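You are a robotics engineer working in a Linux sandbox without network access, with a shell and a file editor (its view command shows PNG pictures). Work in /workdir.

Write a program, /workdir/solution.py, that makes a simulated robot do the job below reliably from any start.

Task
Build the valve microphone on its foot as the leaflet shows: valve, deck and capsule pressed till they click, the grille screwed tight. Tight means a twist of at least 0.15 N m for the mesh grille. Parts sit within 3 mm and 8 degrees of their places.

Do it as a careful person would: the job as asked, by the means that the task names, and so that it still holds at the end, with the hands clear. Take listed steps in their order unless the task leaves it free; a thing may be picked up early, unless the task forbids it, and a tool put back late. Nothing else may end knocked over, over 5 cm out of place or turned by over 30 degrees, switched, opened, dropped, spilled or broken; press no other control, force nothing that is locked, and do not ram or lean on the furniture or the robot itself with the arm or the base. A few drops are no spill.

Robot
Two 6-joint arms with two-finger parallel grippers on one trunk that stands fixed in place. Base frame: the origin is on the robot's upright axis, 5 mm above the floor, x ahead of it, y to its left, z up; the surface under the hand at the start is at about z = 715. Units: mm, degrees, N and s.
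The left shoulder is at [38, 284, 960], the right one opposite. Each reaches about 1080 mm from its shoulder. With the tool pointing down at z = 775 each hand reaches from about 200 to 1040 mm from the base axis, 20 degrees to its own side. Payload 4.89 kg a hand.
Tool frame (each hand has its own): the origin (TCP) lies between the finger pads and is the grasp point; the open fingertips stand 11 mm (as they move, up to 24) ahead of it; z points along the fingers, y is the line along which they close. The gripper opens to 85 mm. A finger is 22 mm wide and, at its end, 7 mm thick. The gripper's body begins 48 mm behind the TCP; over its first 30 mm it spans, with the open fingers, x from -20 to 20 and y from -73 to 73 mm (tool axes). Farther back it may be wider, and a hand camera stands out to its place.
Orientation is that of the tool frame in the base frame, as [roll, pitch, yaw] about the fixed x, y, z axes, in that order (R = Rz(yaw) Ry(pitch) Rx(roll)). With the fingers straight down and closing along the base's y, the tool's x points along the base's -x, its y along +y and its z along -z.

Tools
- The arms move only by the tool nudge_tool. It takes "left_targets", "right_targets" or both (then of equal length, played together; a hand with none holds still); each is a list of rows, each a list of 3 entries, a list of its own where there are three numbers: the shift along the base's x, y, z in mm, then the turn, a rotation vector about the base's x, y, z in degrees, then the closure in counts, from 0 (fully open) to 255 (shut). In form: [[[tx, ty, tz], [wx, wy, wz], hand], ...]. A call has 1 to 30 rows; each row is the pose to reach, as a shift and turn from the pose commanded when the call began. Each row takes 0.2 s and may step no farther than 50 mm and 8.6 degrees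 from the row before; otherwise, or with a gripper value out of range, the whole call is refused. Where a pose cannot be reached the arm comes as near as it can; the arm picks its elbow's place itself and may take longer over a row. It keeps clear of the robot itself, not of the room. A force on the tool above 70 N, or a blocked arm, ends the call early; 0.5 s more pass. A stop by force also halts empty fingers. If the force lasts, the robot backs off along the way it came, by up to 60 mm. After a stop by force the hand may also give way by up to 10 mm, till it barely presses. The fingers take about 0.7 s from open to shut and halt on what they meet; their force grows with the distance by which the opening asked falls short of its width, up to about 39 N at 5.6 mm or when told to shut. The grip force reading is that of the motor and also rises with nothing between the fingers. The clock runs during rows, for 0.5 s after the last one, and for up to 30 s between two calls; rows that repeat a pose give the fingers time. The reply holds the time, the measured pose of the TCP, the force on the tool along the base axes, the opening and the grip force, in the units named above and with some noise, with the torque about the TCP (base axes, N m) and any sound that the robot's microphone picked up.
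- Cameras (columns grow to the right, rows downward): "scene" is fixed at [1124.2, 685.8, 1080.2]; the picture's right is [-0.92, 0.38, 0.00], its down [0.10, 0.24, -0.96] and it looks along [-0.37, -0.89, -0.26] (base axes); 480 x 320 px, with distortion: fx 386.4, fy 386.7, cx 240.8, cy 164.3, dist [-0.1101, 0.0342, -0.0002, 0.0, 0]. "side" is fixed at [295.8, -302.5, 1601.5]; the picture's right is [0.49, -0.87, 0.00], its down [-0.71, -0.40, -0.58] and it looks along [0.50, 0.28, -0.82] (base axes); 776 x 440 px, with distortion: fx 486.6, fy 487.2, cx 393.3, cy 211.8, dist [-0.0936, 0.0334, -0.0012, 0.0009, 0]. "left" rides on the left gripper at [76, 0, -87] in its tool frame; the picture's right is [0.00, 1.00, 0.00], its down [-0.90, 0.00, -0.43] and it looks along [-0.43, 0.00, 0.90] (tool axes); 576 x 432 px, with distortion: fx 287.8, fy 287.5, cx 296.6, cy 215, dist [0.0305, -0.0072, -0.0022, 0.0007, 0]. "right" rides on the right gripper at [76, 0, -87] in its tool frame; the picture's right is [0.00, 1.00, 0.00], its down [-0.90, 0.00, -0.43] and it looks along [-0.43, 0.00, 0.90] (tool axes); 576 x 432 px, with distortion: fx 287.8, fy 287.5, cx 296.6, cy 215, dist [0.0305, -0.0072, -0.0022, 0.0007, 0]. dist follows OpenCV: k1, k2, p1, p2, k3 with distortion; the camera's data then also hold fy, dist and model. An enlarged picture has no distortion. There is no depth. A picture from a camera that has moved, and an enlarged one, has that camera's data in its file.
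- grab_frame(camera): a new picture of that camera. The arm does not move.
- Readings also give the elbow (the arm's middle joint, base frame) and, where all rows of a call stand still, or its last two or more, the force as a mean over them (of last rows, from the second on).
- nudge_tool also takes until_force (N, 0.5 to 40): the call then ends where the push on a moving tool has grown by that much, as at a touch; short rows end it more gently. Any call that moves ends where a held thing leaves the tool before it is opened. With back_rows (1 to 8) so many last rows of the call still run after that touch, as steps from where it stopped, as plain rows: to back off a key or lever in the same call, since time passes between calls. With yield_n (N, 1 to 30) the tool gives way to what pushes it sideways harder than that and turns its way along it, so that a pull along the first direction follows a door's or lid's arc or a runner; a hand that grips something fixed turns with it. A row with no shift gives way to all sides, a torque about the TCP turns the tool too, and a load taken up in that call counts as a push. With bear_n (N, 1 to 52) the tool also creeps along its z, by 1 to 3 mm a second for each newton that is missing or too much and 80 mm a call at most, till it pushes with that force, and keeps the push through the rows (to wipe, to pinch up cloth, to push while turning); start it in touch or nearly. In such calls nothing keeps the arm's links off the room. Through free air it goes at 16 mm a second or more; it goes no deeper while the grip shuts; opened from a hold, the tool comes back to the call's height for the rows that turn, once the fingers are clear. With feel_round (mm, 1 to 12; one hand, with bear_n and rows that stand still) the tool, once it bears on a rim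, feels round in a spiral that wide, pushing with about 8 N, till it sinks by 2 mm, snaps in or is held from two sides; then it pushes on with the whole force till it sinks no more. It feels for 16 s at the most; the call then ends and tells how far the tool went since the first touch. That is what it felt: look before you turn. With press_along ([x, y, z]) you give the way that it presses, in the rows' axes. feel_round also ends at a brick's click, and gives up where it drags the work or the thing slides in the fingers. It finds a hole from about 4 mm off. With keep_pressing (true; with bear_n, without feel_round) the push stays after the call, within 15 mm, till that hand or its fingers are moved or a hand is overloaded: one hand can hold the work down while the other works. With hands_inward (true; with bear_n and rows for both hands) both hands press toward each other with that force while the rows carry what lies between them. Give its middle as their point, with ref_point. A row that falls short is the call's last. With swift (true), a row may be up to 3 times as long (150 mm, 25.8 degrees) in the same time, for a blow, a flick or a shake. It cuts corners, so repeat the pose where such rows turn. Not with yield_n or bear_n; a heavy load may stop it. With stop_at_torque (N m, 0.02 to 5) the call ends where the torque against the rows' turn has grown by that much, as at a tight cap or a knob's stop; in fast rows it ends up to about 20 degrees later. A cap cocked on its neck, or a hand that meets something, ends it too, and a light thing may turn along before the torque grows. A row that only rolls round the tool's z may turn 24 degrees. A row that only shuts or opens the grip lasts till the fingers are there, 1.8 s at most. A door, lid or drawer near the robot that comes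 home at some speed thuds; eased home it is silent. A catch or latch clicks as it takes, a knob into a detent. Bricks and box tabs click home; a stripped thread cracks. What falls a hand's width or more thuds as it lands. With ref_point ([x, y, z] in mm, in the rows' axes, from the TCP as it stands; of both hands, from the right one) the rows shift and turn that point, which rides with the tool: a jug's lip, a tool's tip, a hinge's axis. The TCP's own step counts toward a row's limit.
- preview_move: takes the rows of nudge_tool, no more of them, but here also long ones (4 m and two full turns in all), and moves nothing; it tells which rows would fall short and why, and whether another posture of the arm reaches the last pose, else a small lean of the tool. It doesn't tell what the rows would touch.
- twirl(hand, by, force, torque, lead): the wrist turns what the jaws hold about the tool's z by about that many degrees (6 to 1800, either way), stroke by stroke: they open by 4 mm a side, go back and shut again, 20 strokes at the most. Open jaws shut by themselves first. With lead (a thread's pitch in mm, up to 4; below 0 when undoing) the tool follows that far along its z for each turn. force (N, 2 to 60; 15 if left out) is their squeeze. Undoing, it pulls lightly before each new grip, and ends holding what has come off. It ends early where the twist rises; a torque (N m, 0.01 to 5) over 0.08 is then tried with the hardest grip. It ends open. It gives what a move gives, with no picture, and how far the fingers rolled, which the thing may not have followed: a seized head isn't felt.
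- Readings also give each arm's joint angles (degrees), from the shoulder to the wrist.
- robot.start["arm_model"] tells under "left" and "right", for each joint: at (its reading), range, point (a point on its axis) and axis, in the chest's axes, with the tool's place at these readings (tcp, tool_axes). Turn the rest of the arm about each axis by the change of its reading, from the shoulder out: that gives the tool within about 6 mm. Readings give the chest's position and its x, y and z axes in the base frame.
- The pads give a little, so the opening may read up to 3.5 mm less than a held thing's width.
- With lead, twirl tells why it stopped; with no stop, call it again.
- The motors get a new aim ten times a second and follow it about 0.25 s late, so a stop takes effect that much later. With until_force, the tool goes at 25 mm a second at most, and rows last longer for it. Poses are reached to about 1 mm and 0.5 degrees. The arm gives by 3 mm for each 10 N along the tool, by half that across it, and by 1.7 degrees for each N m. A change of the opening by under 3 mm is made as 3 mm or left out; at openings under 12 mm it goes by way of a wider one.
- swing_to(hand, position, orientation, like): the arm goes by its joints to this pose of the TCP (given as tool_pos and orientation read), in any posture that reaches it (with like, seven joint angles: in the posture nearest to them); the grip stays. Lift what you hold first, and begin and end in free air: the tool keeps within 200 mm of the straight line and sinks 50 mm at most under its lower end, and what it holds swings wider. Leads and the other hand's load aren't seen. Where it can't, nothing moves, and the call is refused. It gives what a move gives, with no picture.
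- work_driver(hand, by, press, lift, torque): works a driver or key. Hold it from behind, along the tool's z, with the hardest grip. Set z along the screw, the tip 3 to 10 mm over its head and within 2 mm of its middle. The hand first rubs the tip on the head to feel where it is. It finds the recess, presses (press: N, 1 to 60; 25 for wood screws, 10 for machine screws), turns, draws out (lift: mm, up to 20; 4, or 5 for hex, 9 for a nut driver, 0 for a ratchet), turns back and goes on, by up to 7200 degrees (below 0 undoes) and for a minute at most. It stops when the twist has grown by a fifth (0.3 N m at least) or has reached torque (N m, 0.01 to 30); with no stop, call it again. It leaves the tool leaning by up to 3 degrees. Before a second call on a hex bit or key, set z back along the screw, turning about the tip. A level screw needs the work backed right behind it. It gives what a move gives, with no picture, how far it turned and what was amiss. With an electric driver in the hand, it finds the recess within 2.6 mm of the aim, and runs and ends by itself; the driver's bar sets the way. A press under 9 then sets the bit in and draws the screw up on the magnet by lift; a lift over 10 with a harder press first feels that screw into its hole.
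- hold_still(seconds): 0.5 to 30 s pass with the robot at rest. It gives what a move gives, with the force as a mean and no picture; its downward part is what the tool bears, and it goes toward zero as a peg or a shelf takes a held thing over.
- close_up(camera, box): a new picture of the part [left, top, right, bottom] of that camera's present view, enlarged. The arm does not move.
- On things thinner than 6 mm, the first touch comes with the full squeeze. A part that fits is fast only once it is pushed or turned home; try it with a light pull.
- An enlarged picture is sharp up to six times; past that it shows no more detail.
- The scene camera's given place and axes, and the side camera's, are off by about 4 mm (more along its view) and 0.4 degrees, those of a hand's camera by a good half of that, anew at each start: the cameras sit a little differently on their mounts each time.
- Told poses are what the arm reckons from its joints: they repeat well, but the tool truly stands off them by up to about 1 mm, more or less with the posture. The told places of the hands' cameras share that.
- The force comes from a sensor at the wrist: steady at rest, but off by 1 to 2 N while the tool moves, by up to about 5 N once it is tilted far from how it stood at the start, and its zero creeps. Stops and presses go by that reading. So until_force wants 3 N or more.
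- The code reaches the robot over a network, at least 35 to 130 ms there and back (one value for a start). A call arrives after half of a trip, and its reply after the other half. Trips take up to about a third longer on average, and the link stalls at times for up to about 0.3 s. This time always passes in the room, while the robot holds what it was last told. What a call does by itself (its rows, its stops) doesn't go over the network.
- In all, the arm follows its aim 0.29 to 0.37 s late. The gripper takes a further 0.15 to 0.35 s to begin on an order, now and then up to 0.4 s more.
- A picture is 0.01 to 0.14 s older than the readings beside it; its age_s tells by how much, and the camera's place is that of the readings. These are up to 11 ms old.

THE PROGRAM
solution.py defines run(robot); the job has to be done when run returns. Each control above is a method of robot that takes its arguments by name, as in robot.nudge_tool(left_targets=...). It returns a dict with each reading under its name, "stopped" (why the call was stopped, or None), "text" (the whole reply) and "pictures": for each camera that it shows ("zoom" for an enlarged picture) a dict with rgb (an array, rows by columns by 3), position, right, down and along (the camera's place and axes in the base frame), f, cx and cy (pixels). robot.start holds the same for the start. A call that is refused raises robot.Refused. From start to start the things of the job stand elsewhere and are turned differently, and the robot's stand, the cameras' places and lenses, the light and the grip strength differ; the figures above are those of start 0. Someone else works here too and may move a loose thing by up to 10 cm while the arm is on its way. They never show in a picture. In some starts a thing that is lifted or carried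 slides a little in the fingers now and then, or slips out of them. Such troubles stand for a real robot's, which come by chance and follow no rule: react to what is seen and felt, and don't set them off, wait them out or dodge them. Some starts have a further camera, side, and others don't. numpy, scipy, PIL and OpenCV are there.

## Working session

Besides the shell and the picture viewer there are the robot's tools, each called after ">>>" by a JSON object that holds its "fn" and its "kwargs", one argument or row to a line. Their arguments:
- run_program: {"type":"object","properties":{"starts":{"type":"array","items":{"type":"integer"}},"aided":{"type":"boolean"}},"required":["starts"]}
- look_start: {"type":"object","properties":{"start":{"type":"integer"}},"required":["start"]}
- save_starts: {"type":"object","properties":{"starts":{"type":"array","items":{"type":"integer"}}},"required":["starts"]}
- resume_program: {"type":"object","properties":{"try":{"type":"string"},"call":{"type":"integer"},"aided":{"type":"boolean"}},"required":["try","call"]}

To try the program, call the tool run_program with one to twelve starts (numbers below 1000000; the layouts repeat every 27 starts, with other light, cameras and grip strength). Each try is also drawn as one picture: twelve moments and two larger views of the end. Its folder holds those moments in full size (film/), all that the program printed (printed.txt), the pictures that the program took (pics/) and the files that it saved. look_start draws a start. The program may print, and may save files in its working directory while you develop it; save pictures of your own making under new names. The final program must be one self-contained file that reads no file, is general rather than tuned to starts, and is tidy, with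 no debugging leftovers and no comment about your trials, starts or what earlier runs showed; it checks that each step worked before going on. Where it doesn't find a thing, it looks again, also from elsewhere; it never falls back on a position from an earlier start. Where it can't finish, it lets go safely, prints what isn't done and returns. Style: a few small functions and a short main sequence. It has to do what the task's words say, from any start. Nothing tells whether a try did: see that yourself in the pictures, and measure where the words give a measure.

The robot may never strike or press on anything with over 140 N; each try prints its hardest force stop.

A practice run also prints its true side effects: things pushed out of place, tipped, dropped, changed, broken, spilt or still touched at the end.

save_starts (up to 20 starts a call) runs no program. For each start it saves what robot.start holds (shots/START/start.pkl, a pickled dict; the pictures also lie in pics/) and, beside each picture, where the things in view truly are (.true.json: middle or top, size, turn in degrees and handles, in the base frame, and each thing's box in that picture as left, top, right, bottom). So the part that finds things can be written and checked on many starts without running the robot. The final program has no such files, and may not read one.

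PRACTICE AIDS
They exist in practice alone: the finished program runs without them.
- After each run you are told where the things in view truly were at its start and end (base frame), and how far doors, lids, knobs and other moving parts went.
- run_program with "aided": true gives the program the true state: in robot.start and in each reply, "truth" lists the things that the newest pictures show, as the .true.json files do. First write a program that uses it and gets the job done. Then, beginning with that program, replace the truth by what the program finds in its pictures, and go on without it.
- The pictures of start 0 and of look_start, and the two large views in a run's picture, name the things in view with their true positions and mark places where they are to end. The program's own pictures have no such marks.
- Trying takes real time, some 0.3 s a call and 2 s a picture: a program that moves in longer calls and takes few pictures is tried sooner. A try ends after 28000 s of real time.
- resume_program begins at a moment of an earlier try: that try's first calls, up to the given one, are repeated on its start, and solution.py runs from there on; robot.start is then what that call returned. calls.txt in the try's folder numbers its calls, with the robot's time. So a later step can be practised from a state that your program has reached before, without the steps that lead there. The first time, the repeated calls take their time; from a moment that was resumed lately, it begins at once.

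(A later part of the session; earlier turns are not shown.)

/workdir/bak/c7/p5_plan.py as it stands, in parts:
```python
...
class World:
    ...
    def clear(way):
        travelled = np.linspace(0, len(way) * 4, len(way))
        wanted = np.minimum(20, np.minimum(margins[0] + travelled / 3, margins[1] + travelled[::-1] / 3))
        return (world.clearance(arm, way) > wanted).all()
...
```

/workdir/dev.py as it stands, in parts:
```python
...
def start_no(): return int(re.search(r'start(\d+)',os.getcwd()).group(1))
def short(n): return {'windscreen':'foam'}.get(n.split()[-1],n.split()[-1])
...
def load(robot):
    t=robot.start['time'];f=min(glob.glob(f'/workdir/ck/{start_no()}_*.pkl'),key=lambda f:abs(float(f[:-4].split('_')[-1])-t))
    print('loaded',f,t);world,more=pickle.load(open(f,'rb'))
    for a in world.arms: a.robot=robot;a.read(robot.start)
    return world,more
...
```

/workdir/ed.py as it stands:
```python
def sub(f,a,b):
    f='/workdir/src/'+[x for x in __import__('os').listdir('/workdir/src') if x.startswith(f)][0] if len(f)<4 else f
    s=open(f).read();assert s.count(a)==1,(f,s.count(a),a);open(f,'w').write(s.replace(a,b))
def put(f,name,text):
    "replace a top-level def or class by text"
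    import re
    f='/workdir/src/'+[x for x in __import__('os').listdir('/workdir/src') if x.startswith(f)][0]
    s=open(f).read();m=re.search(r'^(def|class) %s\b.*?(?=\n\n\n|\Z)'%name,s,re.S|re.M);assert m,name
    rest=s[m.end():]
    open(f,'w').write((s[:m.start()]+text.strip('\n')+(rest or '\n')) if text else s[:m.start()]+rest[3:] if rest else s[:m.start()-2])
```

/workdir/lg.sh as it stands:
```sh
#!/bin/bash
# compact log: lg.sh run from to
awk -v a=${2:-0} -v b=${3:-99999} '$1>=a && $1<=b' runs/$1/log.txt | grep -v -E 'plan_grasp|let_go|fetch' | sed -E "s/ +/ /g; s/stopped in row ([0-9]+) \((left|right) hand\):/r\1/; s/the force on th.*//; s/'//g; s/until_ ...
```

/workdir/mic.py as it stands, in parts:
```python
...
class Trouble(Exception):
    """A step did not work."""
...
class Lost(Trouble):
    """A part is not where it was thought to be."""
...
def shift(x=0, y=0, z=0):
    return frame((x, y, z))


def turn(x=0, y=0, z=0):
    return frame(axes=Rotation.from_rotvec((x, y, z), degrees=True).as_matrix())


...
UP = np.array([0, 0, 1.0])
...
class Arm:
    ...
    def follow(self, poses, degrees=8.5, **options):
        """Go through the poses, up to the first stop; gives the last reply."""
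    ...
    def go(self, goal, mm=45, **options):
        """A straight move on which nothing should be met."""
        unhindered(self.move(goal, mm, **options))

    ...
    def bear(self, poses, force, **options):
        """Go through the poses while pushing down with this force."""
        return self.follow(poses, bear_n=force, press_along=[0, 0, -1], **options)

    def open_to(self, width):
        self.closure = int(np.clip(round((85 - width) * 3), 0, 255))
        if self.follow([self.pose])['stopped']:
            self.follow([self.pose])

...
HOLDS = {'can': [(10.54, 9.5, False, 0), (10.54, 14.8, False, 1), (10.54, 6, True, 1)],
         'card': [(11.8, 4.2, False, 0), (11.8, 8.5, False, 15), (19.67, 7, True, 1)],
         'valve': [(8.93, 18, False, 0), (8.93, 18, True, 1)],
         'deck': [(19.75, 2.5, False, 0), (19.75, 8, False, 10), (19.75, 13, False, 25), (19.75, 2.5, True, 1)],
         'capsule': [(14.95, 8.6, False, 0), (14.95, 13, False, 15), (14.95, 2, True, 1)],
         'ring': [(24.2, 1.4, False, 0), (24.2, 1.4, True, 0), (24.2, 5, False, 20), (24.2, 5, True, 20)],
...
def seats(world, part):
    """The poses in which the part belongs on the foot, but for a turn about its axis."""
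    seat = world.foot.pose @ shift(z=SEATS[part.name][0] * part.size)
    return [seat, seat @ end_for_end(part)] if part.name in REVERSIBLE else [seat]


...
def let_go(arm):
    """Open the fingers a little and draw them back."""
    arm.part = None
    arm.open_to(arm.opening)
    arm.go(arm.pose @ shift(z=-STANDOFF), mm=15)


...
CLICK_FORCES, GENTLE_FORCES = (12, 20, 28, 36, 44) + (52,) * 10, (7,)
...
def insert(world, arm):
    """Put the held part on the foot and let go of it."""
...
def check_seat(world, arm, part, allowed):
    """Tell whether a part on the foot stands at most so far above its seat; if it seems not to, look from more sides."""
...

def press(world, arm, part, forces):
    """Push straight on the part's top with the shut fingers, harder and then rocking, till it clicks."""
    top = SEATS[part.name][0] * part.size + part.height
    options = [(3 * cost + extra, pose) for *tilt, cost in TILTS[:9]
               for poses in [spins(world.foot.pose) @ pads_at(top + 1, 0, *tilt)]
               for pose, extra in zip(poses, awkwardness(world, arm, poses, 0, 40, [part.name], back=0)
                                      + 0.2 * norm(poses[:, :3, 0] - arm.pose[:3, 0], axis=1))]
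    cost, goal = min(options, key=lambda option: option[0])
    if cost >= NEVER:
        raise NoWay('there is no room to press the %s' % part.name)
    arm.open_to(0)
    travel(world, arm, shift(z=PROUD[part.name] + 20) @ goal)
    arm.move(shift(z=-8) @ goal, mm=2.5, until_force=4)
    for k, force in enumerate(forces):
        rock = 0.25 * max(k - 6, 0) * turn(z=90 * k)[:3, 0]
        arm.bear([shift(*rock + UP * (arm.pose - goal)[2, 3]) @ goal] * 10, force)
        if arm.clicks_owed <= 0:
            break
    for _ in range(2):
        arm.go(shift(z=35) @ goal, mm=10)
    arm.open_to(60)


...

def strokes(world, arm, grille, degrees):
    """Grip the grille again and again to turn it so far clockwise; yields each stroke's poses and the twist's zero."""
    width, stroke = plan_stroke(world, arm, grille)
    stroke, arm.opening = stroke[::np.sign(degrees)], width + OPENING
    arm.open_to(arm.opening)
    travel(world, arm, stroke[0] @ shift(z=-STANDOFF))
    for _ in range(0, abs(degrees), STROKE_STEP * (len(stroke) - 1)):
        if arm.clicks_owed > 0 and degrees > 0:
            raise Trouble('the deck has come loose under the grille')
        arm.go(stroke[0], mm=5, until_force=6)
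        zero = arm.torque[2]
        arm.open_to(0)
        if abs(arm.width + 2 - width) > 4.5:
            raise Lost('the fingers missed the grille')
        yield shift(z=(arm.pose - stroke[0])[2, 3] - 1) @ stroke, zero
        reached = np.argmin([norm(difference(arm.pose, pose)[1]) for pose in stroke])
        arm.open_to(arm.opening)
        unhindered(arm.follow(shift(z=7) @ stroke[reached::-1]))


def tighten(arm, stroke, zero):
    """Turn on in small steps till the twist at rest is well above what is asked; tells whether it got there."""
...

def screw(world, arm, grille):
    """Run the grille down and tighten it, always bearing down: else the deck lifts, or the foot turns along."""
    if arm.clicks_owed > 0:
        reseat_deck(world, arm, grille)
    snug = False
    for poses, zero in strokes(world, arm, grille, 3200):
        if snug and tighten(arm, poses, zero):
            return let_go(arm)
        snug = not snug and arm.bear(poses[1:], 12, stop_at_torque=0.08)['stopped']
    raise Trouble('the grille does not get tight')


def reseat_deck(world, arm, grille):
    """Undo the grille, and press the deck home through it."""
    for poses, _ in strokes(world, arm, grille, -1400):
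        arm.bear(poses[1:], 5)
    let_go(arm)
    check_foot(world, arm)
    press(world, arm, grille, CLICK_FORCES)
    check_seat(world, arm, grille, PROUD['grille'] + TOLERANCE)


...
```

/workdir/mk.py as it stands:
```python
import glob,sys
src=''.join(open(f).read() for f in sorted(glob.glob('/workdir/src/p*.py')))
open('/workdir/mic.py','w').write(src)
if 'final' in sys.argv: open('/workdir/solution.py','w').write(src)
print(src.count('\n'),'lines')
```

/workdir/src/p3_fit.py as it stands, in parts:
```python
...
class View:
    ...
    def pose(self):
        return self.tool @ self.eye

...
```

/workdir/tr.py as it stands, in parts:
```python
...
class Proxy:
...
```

```bash
cd /workdir && W=175 ./lg.sh 059_start8 375 430 | grep -v 'File\|\^' | head -70; W=165 ./lg.sh 059_start3 370 450 | grep -v 'check_hold\|File\|\^' | head -40
```

```text
 375 595.8 CHECKPOINT grille real 715
 375 595.8 ===== grille
 375 595.8 examine left grille
 380 607.7 fit#152 examine grille 2 0.61 [-0.36 0.14 0.21] [-0.12 -0.7 -0.] sw -0.73
 380 607.7 fit#154 examine grille 2 0.45 [0.28 0.2 -0.35] [0.09 -0.65 -0.] sw -0.45
 380 607.7 fit#156 examine grille 2 0.53 [-0.04 -0.08 -0.04] [-0. -0. 0.] sw -0.67
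 380 607.7 pick left grille grip(tilt -143 cost 26) 0.00
 383 618.1 fit#157 pick grille 1 0.57 [0.36 -0.45 0.6] [0. 0. -0.] sw -0.55
 383 618.1 fit#159 pick grille 3 0.52 [-0.01 -0.09 0.73] [-0. 0. -0.] sw -0.44
 387 627.2 set_down left
 390 636.1 > l {uf: 3} [515.5,-68.6,741.6] F [-2.3,1.6,2.6] M [0.07,-0.37,0.32] w 44.5 r9 
 392 638.9 examine left grille
 397 649.7 fit#161 examine grille 2 0.48 [0.34 0.11 0.52] [0.35 0.03 -0.] sw 0.14
 397 649.7 fit#163 examine grille 2 0.28 [-1.28 -0.69 0.91] [-0.69 1.02 -0.] sw -3.50
 397 649.7 fit#165 examine grille 2 0.50 [-0. -0. 0.01] [-0.01 0.02 -0.] sw 0.12
 397 649.7 pick left grille grip(tilt 36 cost 20) 1.00
 401 661.1 fit#166 pick grille 1 0.64 [-0.24 0. -0.] [-0.11 -0.44 -0.] sw -0.05
 401 661.1 fit#168 pick grille 3 0.57 [-0.2 0.01 -0.01] [-0.06 -0.45 -0.] sw -0.04
 405 668.0 fit#169 check_hold grille 1 0.57 [0.24 -0.5 -0.35] [-0.06 -0.07 -0.] sw -0.32
 405 668.0 fit#170 check_hold grille 1 0.57 [0.55 -0.49 -0.47] [-0.14 -0.02 -0.] sw -0.08
 406 670.6 insert left
 406 670.6 lower left
 409 677.2 fit#171 check_hold grille 1 0.65 [0.31 -0.05 0.] [0.18 -0.4 0.] sw -0.33
 409 677.2 fit#172 check_hold grille 1 0.66 [0.32 -0.05 -0.] [0.25 -0.39 0.] sw -0.32
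 410 677.2 fit#173 check_foot foot 1 0.54 [0.01 0.29 -0.11] [0. -0. -0.14] sw -0.66
 412 679.1 fit#174 check_hold grille 1 0.66 [0.11 0.02 -0.07] [0.05 0.09 -0.] sw -0.33
 412 679.1 fit#175 check_hold grille 1 0.66 [0.11 0.02 -0.07] [0.07 0.09 0.] sw -0.33
 413 679.1 fit#176 check_foot foot 1 0.59 [0.17 -0.24 0.04] [0. 0. -0.05] sw -0.47
 415 681.8 > heard: pop l {uf: 4} [730.6,-64.3,895.7] F [-1.5,0.3,-3.1] M [-0.14,-0.33,0.02] w 44.5 r5 
 417 684.6 check_seat left grille 9.00
 418 684.6 fit#177 check_seat grille 1 0.71 [-0.48 -0.51 0.3] [0.5 -0.07 0.] sw -0.29
 418 684.6 screw left grille
 418 684.6 reseat_deck left grille
 423 700.3 > l {bear_n: 5} [734.7,-67.6,894.7] F [-0.6,0.4,5.2] M [0.09,0.08,-0.65] w 44.8 
 428 718.3 > l {bear_n: 5} [735.0,-67.3,894.8] F [-0.4,0.2,3.8] M [0.02,0.02,-0.63] w 43.6 
 371 574.8 fit#156 check_foot foot 1 0.87 [0.06 0.16 0.] [-0. -0. 0.02] sw -0.06
 373 577.6 > l {uf: 4} [766.7,23.7,921.9] F [-1.1,0.3,0.7] M [-0.05,-0.2,-0.02] w 49.2 r5 
 375 580.4 check_seat left grille 9.00
 376 580.4 fit#157 check_seat grille 1 0.80 [-0.2 0.17 0.49] [-0.25 -0.01 -0.] sw -0.00
 376 580.4 screw left grille
 382 604.5 > heard: pop l {bear_n: 12,stop_at_torque: 0.08} [766.6,22.9,920.9] F [-1.3,2.0,13.1] M [0.0,0.15,0.02] w 49.2 
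 383 606.0 > heard: snap l {} [766.5,22.9,920.9] F [-0.1,0.2,0.5] M [-0.04,-0.02,0.0] w 62.0 
 387 623.2 > l {bear_n: 12,stop_at_torque: 0.08} [766.8,22.4,921.0] F [-4.5,-0.3,12.0] M [-0.13,-0.2,0.02] w 50.0 
 392 642.4 > heard: pop l {bear_n: 12,stop_at_torque: 0.08} [766.7,22.9,920.2] F [1.4,-0.7,11.4] M [-0.05,0.1,0.02] w 49.5 
 393 643.9 > heard: snap l {} [766.7,23.0,920.2] F [-0.5,0.2,0.8] M [-0.04,-0.09,0.0] w 61.5 
 397 660.5 > heard: pop l {bear_n: 12,stop_at_torque: 0.08} [766.3,23.4,920.9] F [0.6,-0.8,11.1] M [-0.04,0.05,0.03] w 48.5 
 398 662.2 > heard: snap l {} [766.3,23.4,921.0] F [-0.6,0.1,0.7] M [-0.02,-0.09,0.0] w 61.5 
 402 681.6 > heard: pop l {bear_n: 12,stop_at_torque: 0.08} [766.4,23.7,921.0] F [-2.0,1.6,10.8] M [0.02,0.16,0.02] w 49.5 
 404 690.0 !! Trouble the deck has come loose under the grille
 404 690.0 empty_hands
 408 694.7 ===== grille
 408 694.7 screw left grille
 408 694.7 reseat_deck left grille
 414 717.3 > l {bear_n: 5} [766.7,22.8,922.2] F [-0.5,-0.5,4.6] M [0.04,-0.04,-0.01] w 50.0 
 419 735.0 > l {bear_n: 5} [766.6,23.1,922.1] F [1.8,-0.7,6.0] M [-0.1,-0.02,-0.04] w 49.2 
 424 752.7 > l {bear_n: 5} [766.8,23.7,922.1] F [-1.6,0.6,5.5] M [0.01,-0.08,-0.04] w 49.5 
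 429 770.6 > l {bear_n: 5} [766.5,23.5,922.6] F [-0.2,0.1,5.1] M [0.02,0.03,-0.03] w 50.0 
 434 788.6 > l {bear_n: 5} [766.5,23.8,922.2] F [-1.0,0.3,4.5] M [0.0,0.03,-0.03] w 49.2 
 439 806.3 > l {bear_n: 5} [766.4,23.0,921.5] F [-0.8,-0.3,6.0] M [-0.01,-0.19,0.0] w 49.2 
 444 824.3 > l {bear_n: 5} [766.4,22.7,921.2] F [-0.2,0.3,4.3] M [-0.06,-0.04,-0.02] w 50.0 
 449 834.6 Traceback (most recent call last):
```

```bash
cd /workdir && ls ck | grep -E '^(8|3)_' | tr '\n' ' '; grep -h 'CHECKPOINT gril\|snap' runs/059_start8/log.txt runs/059_start3/log.txt | cut -c1-130 | head -12; cat > ex7.py <<'E'
import tr
from tr import *
def setup(robot,t):
    robot.start['pictures']=pickle.load(open('/workdir/shots/1/start.pkl','rb'))['pictures']
    robot=Proxy(robot)
    f=min(glob.glob(f'/workdir/ck/{start_no()}_*.pkl'),key=lambda f:abs(float(f[:-4].split('_')[-1])-t))
    w,_=pickle.load(open(f,'rb'))
    for a in w.arms: a.robot=robot;a.read(robot.start);a.closure=int(round((85-a.width)*3))
    arm=w.builder;g=w.parts['grille'];g.pose=shift(z=3)@seats(w,g)[0];arm.clicks_owed=1
    read=arm.read;H=[]
    def read2(r):
        H.extend(re.findall('heard:.*',r['text']));return read(r)
    arm.read=read2
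    def say(tag,truth=True):
        t=''
        if truth:
            r=robot.grab_frame(camera='scene');T=r['truth'];T=T['things'] if isinstance(T,dict) else T
            t=' '.join(f"{short(x['name'])[:4]}{x.get('foot_top_z')}{x.get('yaw')}" for x in T if short(x['name']) in('deck','grille','tube','foot'))
        print(tag,*H,arm.pose[:3,3],arm.force,arm.torque[2],t,flush=True);H.clear()
    return w,arm,g,say
E
cat > solution.py <<'E'
import sys;sys.path.insert(0,'/workdir')
from ex7 import *
def run(robot):
    w,arm,g,say=setup(robot,595.8);say('start')
    press(w,arm,g,CLICK_FORCES[:7]);say('pressed')
E
```

```text
3_156.7.pkl 3_159.8.pkl 3_208.8.pkl 3_257.1.pkl 3_313.7.pkl 3_377.1.pkl 3_389.7.pkl 3_442.2.pkl 3_442.5.pkl 3_490.3.pkl 3_501.6.pkl 3_538.8.pkl 3_573.4.pkl 3_648.5.pkl 3_712.7.pkl 8_151.1.pkl 8_152.5.pkl 8_156.0.pkl 8_1718.0.pkl 8_212.0.pkl 8_247.6.pkl 8_248.7.pkl 8_265.1.pkl 8_299.5.pkl 8_301.7.pkl 8_324.4.pkl 8_367.1.pkl 8_374.5.pkl 8_404.4.pkl 8_442.8.pkl 8_451.2.pkl 8_464.4.pkl 8_503.4.pkl 8_515.4.pkl 8_522.4.pkl 8_554.4.pkl 8_583.1.pkl 8_595.8.pkl 8_602.3.pkl 8_678.0.pkl 8_679.4.pkl  220  318.9   > heard: snap l {'bear_n': 28} [735.6, -68.0, 860.7] F [-0.6, -1.3, 28.2] M [0.03, 0.04, 0.01] w 0.0 
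 262  398.7   > heard: snap l {'bear_n': 36} [735.1, -67.5, 886.1] F [-4.5, 2.5, 35.4] M [0.19, 0.04, 0.03] w 0.0 
 298  459.3   > heard: snap l {'bear_n': 12} [734.9, -66.7, 897.7] F [0.3, -0.5, 12.9] M [0.07, -0.08, -0.02] w 0.0 
 375  595.8  CHECKPOINT grille real 715
 213  308.1   > heard: snap l {'bear_n': 28} [766.3, 23.4, 885.2] F [0.3, 0.0, 27.6] M [0.0, 0.04, -0.01] w 0.0 
 251  371.7   > heard: snap l {'bear_n': 12} [766.3, 23.7, 913.6] F [-1.4, 0.2, 10.8] M [0.11, 0.04, 0.02] w 0.0 
 289  436.7   > heard: snap l {'bear_n': 44} [766.2, 24.3, 926.1] F [-6.4, 5.3, 43.9] M [0.19, 0.22, 0.02] w 0.0 
 350  538.8  CHECKPOINT grille real 660
 383  606.0   > heard: snap l {} [766.5, 22.9, 920.9] F [-0.1, 0.2, 0.5] M [-0.04, -0.02, 0.0] w 62.0 
 393  643.9   > heard: snap l {} [766.7, 23.0, 920.2] F [-0.5, 0.2, 0.8] M [-0.04, -0.09, 0.0] w 61.5 
 398  662.2   > heard: snap l {} [766.3, 23.4, 921.0] F [-0.6, 0.1, 0.7] M [-0.02, -0.09, 0.0] w 61.5 
```

>>> {"fn": "resume_program", "kwargs": {
  "try": "059_start8",
  "call": 418,
  "aided": true
}}

```text
start 8: the program ran to its end; ended at 716 s after 15 calls; force stops 0; side effects: none; picture: runs/060_start8/film.png
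truly, at the start (base frame, mm): transformer can middle [865.0, -214.0, 725.0], turned -35.0 degrees; round circuit card middle [914.0, 26.0, 733.0], turned -69.0 degrees; trim ring middle [521.0, -26.0, 719.0], turned -4.0 degrees; body tube middle [565.0, -302.0, 736.0], turned 140.0 degrees; foam windscreen middle [669.0, -200.0, 751.0], turned -168.0 degrees; miniature valve middle [807.0, 16.0, 748.0], turned -131.0 degrees; capsule deck middle [968.0, -19.0, 735.0], turned 9.0 degrees; microphone capsule middle [866.0, 144.0, 723.0], turned 89.0 degrees; mesh grille middle [454.0, -116.0, 738.0], turned 112.0 degrees; coiled lead middle [776.0, -618.0, 1124.0], turned -41.0 degrees; yellow duster middle [663.0, -429.0, 732.0], its own corners [[602.0, -501.0, 715.0], [660.0, -411.0, 715.0], [776.0, -400.0, 715.0], [659.0, -533.0, 715.0]], 30% lying open; microphone foot middle [735.0, -67.0, 789.0], turned -131.0 degrees
truly, at the end (base frame, mm): transformer can middle [736.0, -67.0, 784.0], turned 56.0 degrees; round circuit card middle [736.0, -68.0, 800.0], turned -132.0 degrees; trim ring middle [735.0, -67.0, 772.0], turned -6.0 degrees; body tube middle [736.0, -67.0, 816.0], turned 147.0 degrees; foam windscreen middle [670.0, -201.0, 751.0], turned -168.0 degrees; miniature valve middle [736.0, -68.0, 817.0], turned -174.0 degrees; capsule deck middle [736.0, -68.0, 855.0], turned 49.0 degrees; microphone capsule middle [737.0, -69.0, 865.0], turned 87.0 degrees; mesh grille middle [739.0, -71.0, 881.0], turned -154.0 degrees; microphone foot middle [736.0, -68.0, 789.0], turned -131.0 degrees; microphone job board middle [755.0, -84.0, 720.0], turned -131.0 degrees; capsule holder middle [886.0, -53.0, 731.0], turned -131.0 degrees; microphone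 leaflet middle [1024.0, -294.0, 847.0], turned -132.0 degrees; yellow duster middle [663.0, -429.0, 732.0], its own corners [[602.0, -501.0, 715.0], [660.0, -411.0, 715.0], [776.0, -400.0, 715.0], [659.0, -533.0, 715.0]], 30% lying open
start [704.5 -51.5 936.9] [-0.8  0.1 -2.8] 0.01 tube[777.0, 855.0]147.0 deck[847.0, 864.0]49.0 gril[859.0, 906.0]-155.0 foot[727.0, 852.0]-131.0
pressed [735.2 -67.5 963.7] [ 0.  -0.2 -0.5] 0.01 tube[777.0, 855.0]147.0 deck[844.0, 865.0]49.0 gril[854.0, 908.0]-154.0 foot[727.0, 852.0]-131.0
```

```bash
cd /workdir && cat > solution.py <<'E'
import sys;sys.path.insert(0,'/workdir')
from ex7 import *
def run(robot):
    w,arm,g,say=setup(robot,595.8);say('start');arm.clicks_owed=-99
    for k,(poses,zero) in enumerate(strokes(w,arm,g,3000)):
        say('gripped')
        if k==0: arm.bear([poses[0]]*4,12)
        elif k<3: arm.bear(poses[1:12],12,stop_at_torque=.1)
        elif k<6: arm.bear(poses[1:],12,stop_at_torque=.1)
        else: break
        say('turned')
        arm.open_to(arm.opening);say('open',0)
E
```

```text
(no output)
```

>>> {"fn": "resume_program", "kwargs": {
  "try": "059_start8",
  "call": 418,
  "aided": true
}}

```text
start 8: the program ran to its end; ended at 787 s after 54 calls; force stops 0; side effects: vm grille is still touched; picture: runs/061_start8/film.png
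truly, at the start (base frame, mm): transformer can middle [865.0, -214.0, 725.0], turned -35.0 degrees; round circuit card middle [914.0, 26.0, 733.0], turned -69.0 degrees; trim ring middle [521.0, -26.0, 719.0], turned -4.0 degrees; body tube middle [565.0, -302.0, 736.0], turned 140.0 degrees; foam windscreen middle [669.0, -200.0, 751.0], turned -168.0 degrees; miniature valve middle [807.0, 16.0, 748.0], turned -131.0 degrees; capsule deck middle [968.0, -19.0, 735.0], turned 9.0 degrees; microphone capsule middle [866.0, 144.0, 723.0], turned 89.0 degrees; mesh grille middle [454.0, -116.0, 738.0], turned 112.0 degrees; coiled lead middle [776.0, -618.0, 1124.0], turned -41.0 degrees; yellow duster middle [663.0, -429.0, 732.0], its own corners [[602.0, -501.0, 715.0], [660.0, -411.0, 715.0], [776.0, -400.0, 715.0], [659.0, -533.0, 715.0]], 30% lying open; microphone foot middle [735.0, -67.0, 789.0], turned -131.0 degrees
truly, at the end (base frame, mm): trim ring middle [735.0, -67.0, 772.0], turned -6.0 degrees; body tube middle [736.0, -67.0, 816.0], turned 147.0 degrees; foam windscreen middle [670.0, -201.0, 751.0], turned -168.0 degrees; capsule deck middle [736.0, -68.0, 856.0], turned 48.0 degrees; mesh grille middle [736.0, -68.0, 880.0], turned 58.0 degrees; microphone foot middle [736.0, -68.0, 789.0], turned -131.0 degrees; microphone job board middle [755.0, -84.0, 720.0], turned -131.0 degrees; capsule holder middle [886.0, -53.0, 731.0], turned -131.0 degrees; microphone leaflet middle [1024.0, -294.0, 847.0], turned -132.0 degrees; yellow duster middle [663.0, -429.0, 732.0], its own corners [[602.0, -501.0, 715.0], [660.0, -411.0, 715.0], [776.0, -400.0, 715.0], [659.0, -533.0, 715.0]], 30% lying open
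start [704.3 -51.4 936.8] [-0.8  0.1 -2.8] 0.01 tube[777.0, 855.0]147.0 deck[847.0, 864.0]49.0 gril[859.0, 906.0]-155.0 foot[727.0, 852.0]-131.0
gripped [735.3 -67.1 894.4] [ 0.  -0.4  0.3] 0.01 tube[777.0, 855.0]147.0 deck[847.0, 864.0]49.0 gril[859.0, 906.0]-155.0 foot[727.0, 852.0]-131.0
turned [735.6 -67.4 894.3] [-2.   0.5 12.5] 0.01 tube[777.0, 855.0]147.0 deck[847.0, 864.0]49.0 gril[859.0, 906.0]-155.0 foot[727.0, 852.0]-131.0
open [735.7 -67.5 894.4] [-0.3 -0.6  0.3] 0.02 
gripped [735.8 -67.4 894.6] [-0.2 -0.1  0.1] 0.01 tube[777.0, 855.0]147.0 deck[847.0, 864.0]49.0 gril[859.0, 906.0]-155.0 foot[727.0, 852.0]-131.0
turned [735.1 -67.4 894.2] [-0.1  0.3 11.7] 0.0 tube[777.0, 855.0]147.0 deck[847.0, 864.0]47.0 gril[859.0, 905.0]118.0 foot[727.0, 852.0]-131.0
open [735.1 -67.3 894.3] [ 0.1  0.1 -0.4] 0.01 
gripped [735.1 -67.3 894.8] [ 0.2 -0.1  0.3] 0.0 tube[777.0, 855.0]147.0 deck[847.0, 864.0]47.0 gril[859.0, 906.0]118.0 foot[727.0, 852.0]-131.0
turned [735.5 -67.2 894.4] [-1.   2.3 12.5] 0.02 tube[777.0, 855.0]147.0 deck[847.0, 864.0]48.0 gril[858.0, 905.0]31.0 foot[727.0, 852.0]-131.0
open [735.5 -67.3 894.5] [ 0.4 -0.5 -0.3] 0.01 
gripped [735.1 -67.5 893.9] [-0.2 -0.4 -0.2] 0.02 tube[777.0, 855.0]147.0 deck[847.0, 865.0]49.0 gril[858.0, 906.0]32.0 foot[727.0, 852.0]-131.0
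turned [735.7 -67.6 893.1] [-1.7  0.4 12.1] 0.03 tube[777.0, 855.0]147.0 deck[847.0, 864.0]47.0 gril[858.0, 905.0]160.0 foot[727.0, 852.0]-131.0
open [735.7 -67.5 893.3] [ 0.2 -0.4 -0.2] 0.01 
gripped [735.1 -67.8 894.5] [ 0.4 -0.4  0. ] 0.0 tube[777.0, 855.0]147.0 deck[847.0, 864.0]49.0 gril[858.0, 905.0]161.0 foot[727.0, 852.0]-131.0
turned [735.8 -67.7 893.8] [-1.7  0.9 11.7] 0.03 tube[777.0, 855.0]147.0 deck[847.0, 864.0]48.0 gril[857.0, 904.0]-71.0 foot[727.0, 852.0]-131.0
open [735.8 -67.6 893.9] [-0.5  0.  -0.4] 0.01 
gripped [734.8 -67.2 894.8] [ 0.1  0.  -0.1] 0.0 tube[777.0, 855.0]147.0 deck[847.0, 864.0]49.0 gril[857.0, 904.0]-71.0 foot[727.0, 852.0]-131.0
turned [735.7 -68.  894.2] [-2.8 -1.4 12.3] 0.03 tube[777.0, 855.0]147.0 deck[847.0, 864.0]47.0 gril[856.0, 904.0]57.0 foot[727.0, 852.0]-131.0
open [735.7 -68.1 894.4] [-0.1 -0.6 -0.1] 0.0 
gripped [734.9 -67.2 894.5] [-0.1 -0.1  0. ] 0.01 tube[777.0, 855.0]147.0 deck[847.0, 864.0]48.0 gril[857.0, 904.0]58.0 foot[727.0, 852.0]-131.0
```

```bash
cd /workdir && for r in runs/05[2-8]_*; do echo == $r; cut -c1-130 $r/printed.txt | sed -E 's/ +/ /g' | head -24; done; grep snap runs/051_start2/log.txt | head -3 | cut -c1-120
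```

```text
== runs/052_start2
start [767.5 224.4 898.6] [ 0. -0.3 0.2] 0.01 deck[850.0, 867.0] caps[860.0, 878.0] gril[861.0, 908.0]
close [767.4 224.4 898.8] [-0.2 -0.1 0.5] 0.02 
up 2 [767.4 224.4 898.8] [-0.3 -0.7 3.1] 0.01 deck[850.0, 867.0] caps[860.0, 878.0] gril[861.0, 908.0]
FAST
== runs/053_start2
start [767.8 224.4 901.9] [ 0.2 -1.1 -0.1] 0.0 gril[861.0, 908.0]
close [767.5 224.5 899.2] [ 0.1 -1.1 0.5] 0.01 
up 2 [767.5 224.7 900.3] [-0.6 -0.9 1. ] 0.03 gril[862.0, 909.0]
back [767.4 224.6 900.3] [-0.2 -1. 1. ] 0.02 
bear 20 [767.7 224.6 900. ] [-3.7 -0.1 20.1] 0.04 
bear 36 [767.7 224.3 898.9] [-6.7 1.1 35.5] 0.02 
bear 44 [767.8 224.3 898.9] [-8.7 1.1 45.1] 0.02 
open [768.1 224.3 899. ] [-0.4 -0.6 0.2] 0.0 gril[861.0, 908.0]
close [767.4 224.5 898.5] [-0.1 -0.8 0.6] 0.02 
up 12 [767.4 224.7 899.8] [-0.3 -1. 1.2] 0.01 gril[862.0, 910.0]
back [767.3 224.7 899.8] [ 0.3 -1.1 1.4] 0.0 
bear 20 [767.6 224.6 899.4] [-3.5 0. 20.3] 0.0 
bear 36 [767.5 224.4 898.2] [-6.4 0.6 35.6] 0.02 
bear 44 [767.5 224.3 898.1] [-6.5 0.9 42.8] 0.02 
open [767.8 224.4 898.2] [ 0.1 -0.6 0.3] 0.01 gril[861.0, 908.0]
close [767.8 224.3 898.7] [ 0.2 -0.7 0.6] 0.0 
up 30 [767.7 224.2 900.2] [ 0.5 -0.9 0.7] 0.0 gril[862.0, 910.0]
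back [767.7 224.3 900.1] [ 0. -0.7 1.4] 0.01 
bear 20 [768. 224.2 899.8] [-3.6 0.5 20. ] 0.02 
bear 36 [768.2 224.3 898.5] [-6.6 1.1 35.5] 0.01 
bear 44 [768.5 224.3 898.4] [-8.7 1.5 45.1] 0.01 
open [768.9 224.3 898.6] [-0.3 -0.4 0. ] 0.01 gril[861.0, 908.0]
close [767.7 224.3 898.6] [ 0. -0.4 0.8] -0.01 
up 60 [767.8 224.4 899.9] [-0.3 -0.7 1.6] 0.0 gril[862.0, 910.0]
== runs/054_start2
start [767.8 224.4 902. ] [ 0.5 -0.9 0.3] 0.0 gril[861.0, 908.0]
close [767.5 224.5 899.2] [ 0.1 -1.1 0.6] 0.01 
up 12 [767.5 224.7 910.4] [ 0.2 -0.6 -1. ] 0.0 deck[861.0, 878.0] gril[872.0, 919.0]
back [767.2 224.5 900.3] [-0.1 -1. 1.2] 0.01 
bear 44 [767.4 224.6 898.6] [-9. 1.2 43.4] 0.01 
open [767.7 224.6 898.7] [-0.2 -0.7 0.5] 0.02 gril[861.0, 908.0]
close [767.9 224.5 899.5] [-0.2 -0.8 0.7] 0.01 
up 30 [767.6 224.1 928.5] [-0.3 -0.9 -1.3] 0.0 deck[879.0, 896.0] gril[890.0, 937.0]
back [767.4 224.3 900.8] [ 0.3 -0.6 0.3] 0.01 
bear 44 [767.5 224.4 899.2] [-9.1 1.5 43.3] 0.01 
open [767.8 224.5 899.3] [-0.4 -0.4 0.4] 0.01 gril[861.0, 908.0]
close [767.6 224.4 898.3] [-0.1 -0.7 0.5] 0.01 
up 60 [768. 224.9 958.5] [-0.2 -0.4 -1.2] -0.01 deck[910.0, 927.0] gril[921.0, 969.0]
back [767.3 224.7 899.4] [ 0. -0.8 1.1] 0.01 
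bear 44 [767.6 224.3 897.8] [-7.1 1.2 43.1] 0.02 
open [767.8 224.4 897.9] [ 0. -0.5 0.5] 0.02 gril[861.0, 908.0]
== runs/055_start2
start [767.8 224.4 902. ] [ 0.5 -0.9 0.3] 0.0 gril[861.0, 908.0]
ccw 72 [767.7 224.8 899.3] [-0.5 -0.5 6. ] -0.01 
ccw 152 [767.2 224.8 899.4] [0.7 2. 6. ] -0.01 
ccw 232 [767. 225. 899.7] [-1.3 1.7 6.2] -0.01 
open [766.9 225. 899.6] [ 0.2 -0.4 0.2] 0.02 gril[861.0, 909.0]
ccw 72 [767.1 224.3 899.2] [-1. 2. 6.3] -0.01 
ccw 152 [767.6 224. 899.4] [-0.7 0. 4. ] -0.02 
ccw 232 [768. 224.4 899.6] [-0.7 -0.3 4.2] -0.01 
open [767.9 224.4 899.6] [ 0. -0.5 0.2] 0.02 gril[862.0, 909.0]
ccw 72 [767.8 224.6 899.3] [-0.9 -0.4 4.7] -0.02 
ccw 152 [767.3 224.4 899.7] [-1.9 1.6 4.4] -0.01 
ccw 232 [767.1 224.2 899.9] [-1.3 2. 6.8] -0.01 
open [767.1 224.2 899.9] [ 0. -0.4 0.3] 0.01 gril[863.0, 910.0]
ccw 72 [767.4 224. 898.7] [-1.2 -0.4 5. ] 0.0 
ccw 152 [767.8 224.5 898.6] [ 0.8 -0.6 4. ] -0.02 
ccw 232 [767.4 224.7 898.6] [ 0.9 -0.8 4.5] -0.01 
open [767.3 224.7 898.6] [-0.2 -0.6 0.3] 0.0 gril[863.0, 910.0]
ccw 72 [767.9 224.1 899.2] [-0.5 -0.1 4.5] -0.01 
ccw 152 [768. 224.8 899.1] [-0.1 -1. 5.1] 0.0 
ccw 232 [767.3 224.4 899.1] [-1.5 -0.3 6.5] -0.02 
open [767.2 224.4 899.1] [ 0. -0.7 0.3] -0.01 gril[863.0, 910.0]
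== runs/056_start2
up 5 [767.2 224.4 903.5] [-0.3 -0.4 -0.2] 0.0 deck[850.0, 867.0] gril[867.0, 914.0]
up 60 [767.2 224.6 958.9] [-0.1 -0.4 -0.3] -0.01 deck[850.0, 867.0] caps[860.0, 878.0] gril[922.0, 970.0]
put [713.5 61. 765.6] [-0.1 -0.4 0.5] 0.02 deck[850.0, 867.0] caps[860.0, 878.0] gril[729.0, 776.0]
touch [767.6 224.1 902.7] [ 0.1 -0.5 1.6] 0.01 deck[850.0, 867.0] caps[860.0, 878.0] gril[729.0, 776.0]
bear 20 [767.9 224. 902.6] [-3.8 0.3 20.4] 0.02 
bear 44 heard: snap [767.5 224. 902.5] [-9.9 1.4 43.4] 0.01 
bear 52 [767.7 224. 902.5] [-12. 2. 53.] 0.03 
off [767.9 224.7 939. ] [ 0.3 -0.7 -0.2] 0.0 deck[850.0, 867.0] caps[860.0, 878.0] gril[729.0, 776.0]
grip 36.9 [767.7 224.5 884.3] [1.2 0. 1.5] 0.0 
up 3 [767.7 224.6 884.3] [ 0.1 -0.6 -4.4] 0.01 deck[850.0, 867.0] caps[860.0, 878.0] gril[729.0, 776.0]
back [767.6 224.6 884.3] [-0.9 -0.7 2.4] 0.02 
open [766.8 223.9 939.1] [ 0.1 -0.5 0. ] 0.0 
touch [767.8 224.4 902.9] [-0.4 -0.2 1.2] 0.01 deck[850.0, 867.0] caps[860.0, 878.0] gril[729.0, 776.0]
bear 20 [767.8 224.3 902.7] [-4.5 0.8 20.3] 0.03 
bear 44 [767.9 224.2 902.6] [-10. -0.6 43.4] 0.01 
off [767.6 224.2 938.6] [-0.3 -0.1 0.4] 0.0 deck[850.0, 867.0] caps[860.0, 878.0] gril[729.0, 776.0]
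LATCHED
== runs/057_start2
touch [767.4 224.3 934.1] [-0.2 -0.8 1.7] 0.01 gril[863.0, 910.0]
bear 20 [768.6 224.5 934.1] [-2.1 -0.4 20.2] 0.0 
bear 44 heard: snap [767.7 224.7 934. ] [-8.5 0.6 45. ] 0.01 
bear 52 [767.9 224.6 934. ] [-10.3 0.8 52.3] 0.01 
off [766.9 224. 969.3] [-0.3 -0.5 0. ] 0.01 gril[863.0, 910.0]
== runs/058_start8
EXC RuntimeError('stop')
built 7 t 711.7 real 574 gril@406
 227  349.1    > heard: snap l {'until_force': 17} [767.6, 224.6, 845.3] F [0.7, -0.8, 0.6] M [0.11, 0.1, 0.0] w 16.7 st
 279  461.6   > heard: snap l {'bear_n': 36} [767.1, 224.8, 891.1] F [-4.5, -3.8, 35.5] M [0.01, 0.38, 0.04] w 0.0 
 317  530.4   > heard: snap l {'bear_n': 36} [767.7, 225.5, 902.5] F [-1.2, 0.1, 35.7] M [0.21, 0.18, 0.02] w 0.0 
```

```bash
cd /workdir && cat > solution.py <<'E'
import sys;sys.path.insert(0,'/workdir')
from ex7 import *
def run(robot):
    w,arm,g,say=setup(robot,595.8);arm.clicks_owed=-99
    for k,(poses,zero) in enumerate(strokes(w,arm,g,3000)):
        def push():
            for f in (28,40,52):
                arm.bear([arm.pose]*10,f);say('bear %d'%f,f==52)
                if arm.clicks_owed<-99: return True
        say('gripped',0)
        if k==0:
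            if push(): break
        elif k==1:
            arm.bear(poses[1:16],8,stop_at_torque=.1);say('cw')
            arm.bear(poses[14::-1],5,stop_at_torque=.1);say('back')
            arm.open_to(arm.opening);arm.follow(poses[:16]);arm.open_to(0)
            r=arm.bear(poses[14::-1],5,stop_at_torque=.1);say('ccw %s'%r['stopped'])
        elif k==2:
            if push(): break
        else: break
    let_go(arm);say('end')
E
```

```text
(no output)
```

>>> {"fn": "resume_program", "kwargs": {
  "try": "059_start8",
  "call": 418,
  "aided": true
}}

```text
start 8: the program ran to its end; ended at 742 s after 29 calls; force stops 0; side effects: none; picture: runs/062_start8/film.png
truly, at the start (base frame, mm): transformer can middle [865.0, -214.0, 725.0], turned -35.0 degrees; round circuit card middle [914.0, 26.0, 733.0], turned -69.0 degrees; trim ring middle [521.0, -26.0, 719.0], turned -4.0 degrees; body tube middle [565.0, -302.0, 736.0], turned 140.0 degrees; foam windscreen middle [669.0, -200.0, 751.0], turned -168.0 degrees; miniature valve middle [807.0, 16.0, 748.0], turned -131.0 degrees; capsule deck middle [968.0, -19.0, 735.0], turned 9.0 degrees; microphone capsule middle [866.0, 144.0, 723.0], turned 89.0 degrees; mesh grille middle [454.0, -116.0, 738.0], turned 112.0 degrees; coiled lead middle [776.0, -618.0, 1124.0], turned -41.0 degrees; yellow duster middle [663.0, -429.0, 732.0], its own corners [[602.0, -501.0, 715.0], [660.0, -411.0, 715.0], [776.0, -400.0, 715.0], [659.0, -533.0, 715.0]], 30% lying open; microphone foot middle [735.0, -67.0, 789.0], turned -131.0 degrees
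truly, at the end (base frame, mm): trim ring middle [735.0, -67.0, 772.0], turned -6.0 degrees; body tube middle [736.0, -67.0, 816.0], turned 147.0 degrees; foam windscreen middle [670.0, -201.0, 751.0], turned -168.0 degrees; capsule deck middle [736.0, -68.0, 855.0], turned 49.0 degrees; mesh grille middle [736.0, -68.0, 881.0], turned -35.0 degrees; microphone foot middle [736.0, -68.0, 789.0], turned -131.0 degrees; microphone job board middle [755.0, -84.0, 720.0], turned -131.0 degrees; capsule holder middle [886.0, -53.0, 731.0], turned -131.0 degrees; microphone leaflet middle [1024.0, -294.0, 847.0], turned -132.0 degrees; yellow duster middle [663.0, -429.0, 732.0], its own corners [[602.0, -501.0, 715.0], [660.0, -411.0, 715.0], [776.0, -400.0, 715.0], [659.0, -533.0, 715.0]], 30% lying open
gripped [735.7 -67.4 894.2] [ 0.2 -0.3  0.3] 0.02 
bear 28 [736.  -67.9 893.9] [-4.5  2.6 26.7] 0.02 
bear 40 [736.  -68.  892.6] [-6.4  3.6 39. ] 0.0 
bear 52 [736.  -68.  892.5] [-6.2  4.  53.2] -0.03 tube[777.0, 855.0]147.0 deck[846.0, 863.0]49.0 gril[858.0, 905.0]-155.0 foot[727.0, 852.0]-131.0
gripped [735.3 -67.7 895. ] [ 0.2 -0.2 -0.3] 0.0 
cw [735.7 -67.6 894.7] [ 1.1 -1.3  7.8] 0.03 tube[777.0, 855.0]147.0 deck[846.0, 863.0]48.0 gril[857.0, 904.0]85.0 foot[727.0, 852.0]-131.0
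back [735.2 -67.4 895. ] [-0.8 -0.6  5.5] -0.02 tube[777.0, 855.0]147.0 deck[846.0, 863.0]50.0 gril[858.0, 905.0]-155.0 foot[727.0, 852.0]-131.0
ccw None [735.4 -67.2 891.2] [ 0.2 -1.1  5.4] -0.03 tube[777.0, 855.0]147.0 deck[846.0, 863.0]49.0 gril[858.0, 905.0]-35.0 foot[727.0, 852.0]-131.0
gripped [735.6 -67.3 894.4] [ 0.2 -0.5 -0.1] 0.01 
bear 28 heard: snap [736.2 -67.9 894.4] [-3.   1.5 28. ] 0.01 
end [735.5 -67.5 928.6] [-0.2 -0.2 -1. ] 0.0 tube[777.0, 855.0]147.0 deck[846.0, 863.0]49.0 gril[858.0, 905.0]-35.0 foot[727.0, 852.0]-131.0
```

```bash
cd /workdir
cat > e2.py <<'E'
from ed import *
sub('p9','''        if arm.clicks_owed > 0 and degrees > 0:
            raise Trouble('the deck has come loose under the grille')
''','')
sub('p9','''    for k, force in enumerate(forces):
        rock = 0.25 * max(k - 6, 0) * turn(z=90 * k)[:3, 0]
        arm.bear([shift(*rock + UP * (arm.pose - goal)[2, 3]) @ goal] * 10, force)
        if arm.clicks_owed <= 0:
            break
    for _ in range(2):
        arm.go(shift(z=35) @ goal, mm=10)
''','''    push(arm, goal, forces)
    arm.go(shift(z=35) @ goal, mm=10)
''')
sub('p9','''def press(world, arm, part, forces):
    """Push straight on the part's top with the shut fingers, harder and then rocking, till it clicks."""''','''def push(arm, goal, forces):
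    """Push down along the upright line through the goal, harder and then rocking, till it clicks; then ease off."""
    for k, force in enumerate(forces):
        rock = 0.25 * max(k - 6, 0) * turn(z=90 * k)[:3, 0]
        arm.bear([shift(*rock + UP * (arm.pose - goal)[2, 3]) @ goal] * 10, force)
        if arm.clicks_owed <= 0:
            break
    arm.bear([arm.pose] * 10, 5)


def press(world, arm, part, forces):
    """Push on the part's top with the shut fingers."""''')
put('p9','screw','''
def screw(world, arm, grille):
    """Run the grille down and tighten it, always bearing down: else the deck lifts, or the foot turns along."""
    snug = False
    for poses, zero in strokes(world, arm, grille, 3200):
        tight = snug and tighten(arm, poses, zero)
        snug = not snug and arm.bear(poses[1:], 12, stop_at_torque=0.08)['stopped']
        arm.open_to(arm.opening)
        if tight or arm.clicks_owed > 0:
            break
    let_go(arm)
    if arm.clicks_owed > 0:
        reseat_deck(world, arm, grille)
        raise Trouble('the deck came loose under the grille')
    if not tight:
        raise Trouble('the grille does not get tight')
''')
put('p9','reseat_deck','''
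def reseat_deck(world, arm, grille):
    """Undo the grille and push the deck home with it; the deck does not click while the thread holds."""
    for poses, _ in strokes(world, arm, grille, -1400):
        arm.bear(poses[1:], 12)
    for poses, _ in strokes(world, arm, grille, -1):
        push(arm, poses[0], CLICK_FORCES[:7])
    let_go(arm)
''')
E
python3 e2.py && python3 mk.py && cat > solution.py <<'E'
import sys;sys.path.insert(0,'/workdir')
from ex7 import *
def run(robot):
    w,arm,g,say=setup(robot,538.8);arm.clicks_owed=0
    check_seat(w,arm,g,9)
    for name,low,squeeze,force,opt in (('top light',33,3,12,{}),('yield',14,60,12,dict(yield_n=1)),('light',14,3,12,{}),('top',33,60,12,{}),('20N',14,60,20,{}),('base',14,60,12,{})):
        HOLDS['grille'][0]=(24.28,low,False,0);out=[]
        try:
            for k,(poses,zero) in enumerate(strokes(w,arm,g,900)):
                if squeeze<9: arm.open_to(arm.opening);arm.open_to(48.56*w.size-squeeze)
                ff=S['last'][arm.name+'_finger_force'];F=[]
                for part in (poses[1:15],poses[15:],poses[:14:-1],poses[14:2:-1]):
                    arm.bear(part,force,**opt);F.append((norm(arm.force[:2]),norm(arm.torque[:2])))
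                p=arm.clicks_owed;arm.open_to(arm.opening);out.append('%d%d F%.1f M%.2f'%(p,arm.clicks_owed,*np.max(F,0)))
                if arm.clicks_owed>0: break
        except Trouble as e: out.append(str(e)[:99])
        let_go(arm);print(name,ff,*out,sep=' | ')
        if arm.clicks_owed>0:
            HOLDS['grille'][0]=(24.28,14,False,0);reseat_deck(w,arm,g);print('reseated',arm.clicks_owed)
            if arm.clicks_owed: break
E
```

```text
1691 lines
```

>>> {"fn": "resume_program", "kwargs": {
  "try": "059_start3",
  "call": 376
}}

```text
start 3: the program crashed; ended at 1297 s after 249 calls; force stops 0; side effects: none; picture: runs/063_start3/film.png
truly, at the start (base frame, mm): transformer can middle [679.0, -178.0, 737.0], turned -49.0 degrees; round circuit card middle [740.0, 140.0, 738.0], turned 80.0 degrees; trim ring middle [591.0, 90.0, 743.0], turned -126.0 degrees; body tube middle [506.0, -44.0, 769.0], turned 90.0 degrees; foam windscreen middle [664.0, -79.0, 764.0], turned 154.0 degrees; miniature valve middle [874.0, 36.0, 761.0], turned -174.0 degrees; capsule deck middle [945.0, 78.0, 747.0], turned 35.0 degrees; microphone capsule middle [888.0, -99.0, 748.0], turned -89.0 degrees; mesh grille middle [509.0, 50.0, 751.0], turned 100.0 degrees; coiled lead middle [423.0, -408.0, 1135.0], turned -84.0 degrees; yellow duster middle [468.0, -193.0, 743.0], its own corners [[375.0, -204.0, 726.0], [477.0, -178.0, 726.0], [571.0, -248.0, 726.0], [394.0, -267.0, 726.0]], 30% lying open; microphone foot middle [766.0, 24.0, 807.0], turned -174.0 degrees
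truly, at the end (base frame, mm): transformer can middle [767.0, 23.0, 801.0], turned 60.0 degrees; round circuit card middle [767.0, 23.0, 820.0], turned -173.0 degrees; trim ring middle [767.0, 24.0, 788.0], turned -141.0 degrees; body tube middle [767.0, 24.0, 837.0], turned 94.0 degrees; foam windscreen middle [664.0, -79.0, 764.0], turned 154.0 degrees; miniature valve middle [767.0, 23.0, 839.0], turned 161.0 degrees; capsule deck middle [767.0, 23.0, 880.0], turned 8.0 degrees; microphone capsule middle [767.0, 23.0, 892.0], turned -56.0 degrees; mesh grille middle [767.0, 23.0, 911.0], turned 34.0 degrees; microphone foot middle [767.0, 23.0, 807.0], turned -173.0 degrees; microphone job board middle [769.0, -2.0, 731.0], turned -174.0 degrees; coiled lead middle [423.0, -408.0, 1135.0], turned -84.0 degrees; capsule holder middle [886.0, -67.0, 743.0], turned -174.0 degrees; microphone leaflet middle [852.0, -329.0, 858.0], turned -175.0 degrees; yellow duster middle [468.0, -193.0, 743.0], its own corners [[375.0, -204.0, 726.0], [477.0, -178.0, 726.0], [571.0, -248.0, 726.0], [394.0, -267.0, 726.0]], 30% lying open
top light | 18.6 | 00 F4.0 M0.11 | 00 F4.4 M0.13 | 00 F2.0 M0.19 | 00 F3.8 M0.14
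yield | 50.7 | 10 F3.1 M0.24 | 10 F1.6 M0.19 | 10 F1.3 M0.15 | 11 F1.7 M0.15
reseated 0
light | 19.2 | 11 F2.6 M0.10
reseated 0
top | 51.0 | 11 F2.1 M0.31
Traceback (most recent call last):
  File "solution.py", line 19, in run
    HOLDS['grille'][0]=(24.28,14,False,0);reseat_deck(w,arm,g);print('reseated',arm.clicks_owed)
                                          ~~~~~~~~~~~^^^^^^^^^
  File "/workdir/mic.py", line 1617, in reseat_deck
    for poses, _ in strokes(world, arm, grille, -1):
                    ~~~~~~~^^^^^^^^^^^^^^^^^^^^^^^^
  File "/workdir/mic.py", line 1572, in strokes
    travel(world, arm, stroke[0] @ shift(z=-STANDOFF))
    ~~~~~~^^^^^^^^^^^^^^^^^^^^^^^^^^^^^^^^^^^^^^^^^^^^
  File "/workdir/mic.py", line 804, in travel
    way = route(world, arm, goal)
  File "/workdir/mic.py", line 799, in route
    raise NoWay('no clear way for the %s arm' % arm.name)
mic.NoWay: no clear way for the left arm
```

```bash
cd /workdir && cat > e3.py <<'E'
from ed import *
sub('p9','def strokes(world, arm, grille, degrees):','def strokes(world, arm, grille, degrees, squeeze=85):')
sub('p9','''        arm.open_to(0)
        if abs(arm.width + 2 - width) > 4.5:
            raise Lost('the fingers missed the grille')
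''','''        arm.open_to(width - squeeze)
        if abs(arm.width + 2 - width) > 4.5:
            raise Lost('the fingers missed the grille')
''')
sub('p9','''        arm.bear(poses[1:], 12)
    for poses''','''        arm.bear(poses[1:], 12)
    let_go(arm)
    for poses''')
E
python3 e3.py && python3 mk.py && cat > solution.py <<'E'
import sys;sys.path.insert(0,'/workdir')
from ex7 import *
def run(robot):
    w,arm,g,say=setup(robot,538.8);arm.clicks_owed=0
    check_seat(w,arm,g,9)
    for low,squeeze,force in ((14,2.5,12),(33,2.5,12),(29,2.5,12),(33,2,5),(14,2,5),(33,4,12),(29,3,18),(33,2.5,12)):
        HOLDS['grille'][0]=(24.28,low,False,0);out=[]
        try:
            for k,(poses,zero) in enumerate(strokes(w,arm,g,900,squeeze)):
                ff=S['last'][arm.name+'_finger_force'];F=[];z=arm.pose[2,3];p='%d'%arm.clicks_owed
                for part in (poses[1:15],poses[15:],poses[:14:-1],poses[14:2:-1]):
                    arm.bear(part,force);F.append((norm(arm.force[:2]),norm(arm.torque[:2])));p+='%d'%arm.clicks_owed
                z-=arm.pose[2,3];arm.open_to(arm.opening);out.append('%s-%d g%.0f dz%.1f F%.1f M%.2f'%(p,arm.clicks_owed,ff,z,*np.max(F,0)))
                if arm.clicks_owed>0: break
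        except Trouble as e: out.append(str(e)[:99])
        let_go(arm);print((low,squeeze,force),*out,sep=' | ')
        if arm.clicks_owed>0:
            HOLDS['grille'][0]=(24.28,14,False,0);reseat_deck(w,arm,g);print('reseated',arm.clicks_owed)
            if arm.clicks_owed: break
E
```

```text
1692 lines
```

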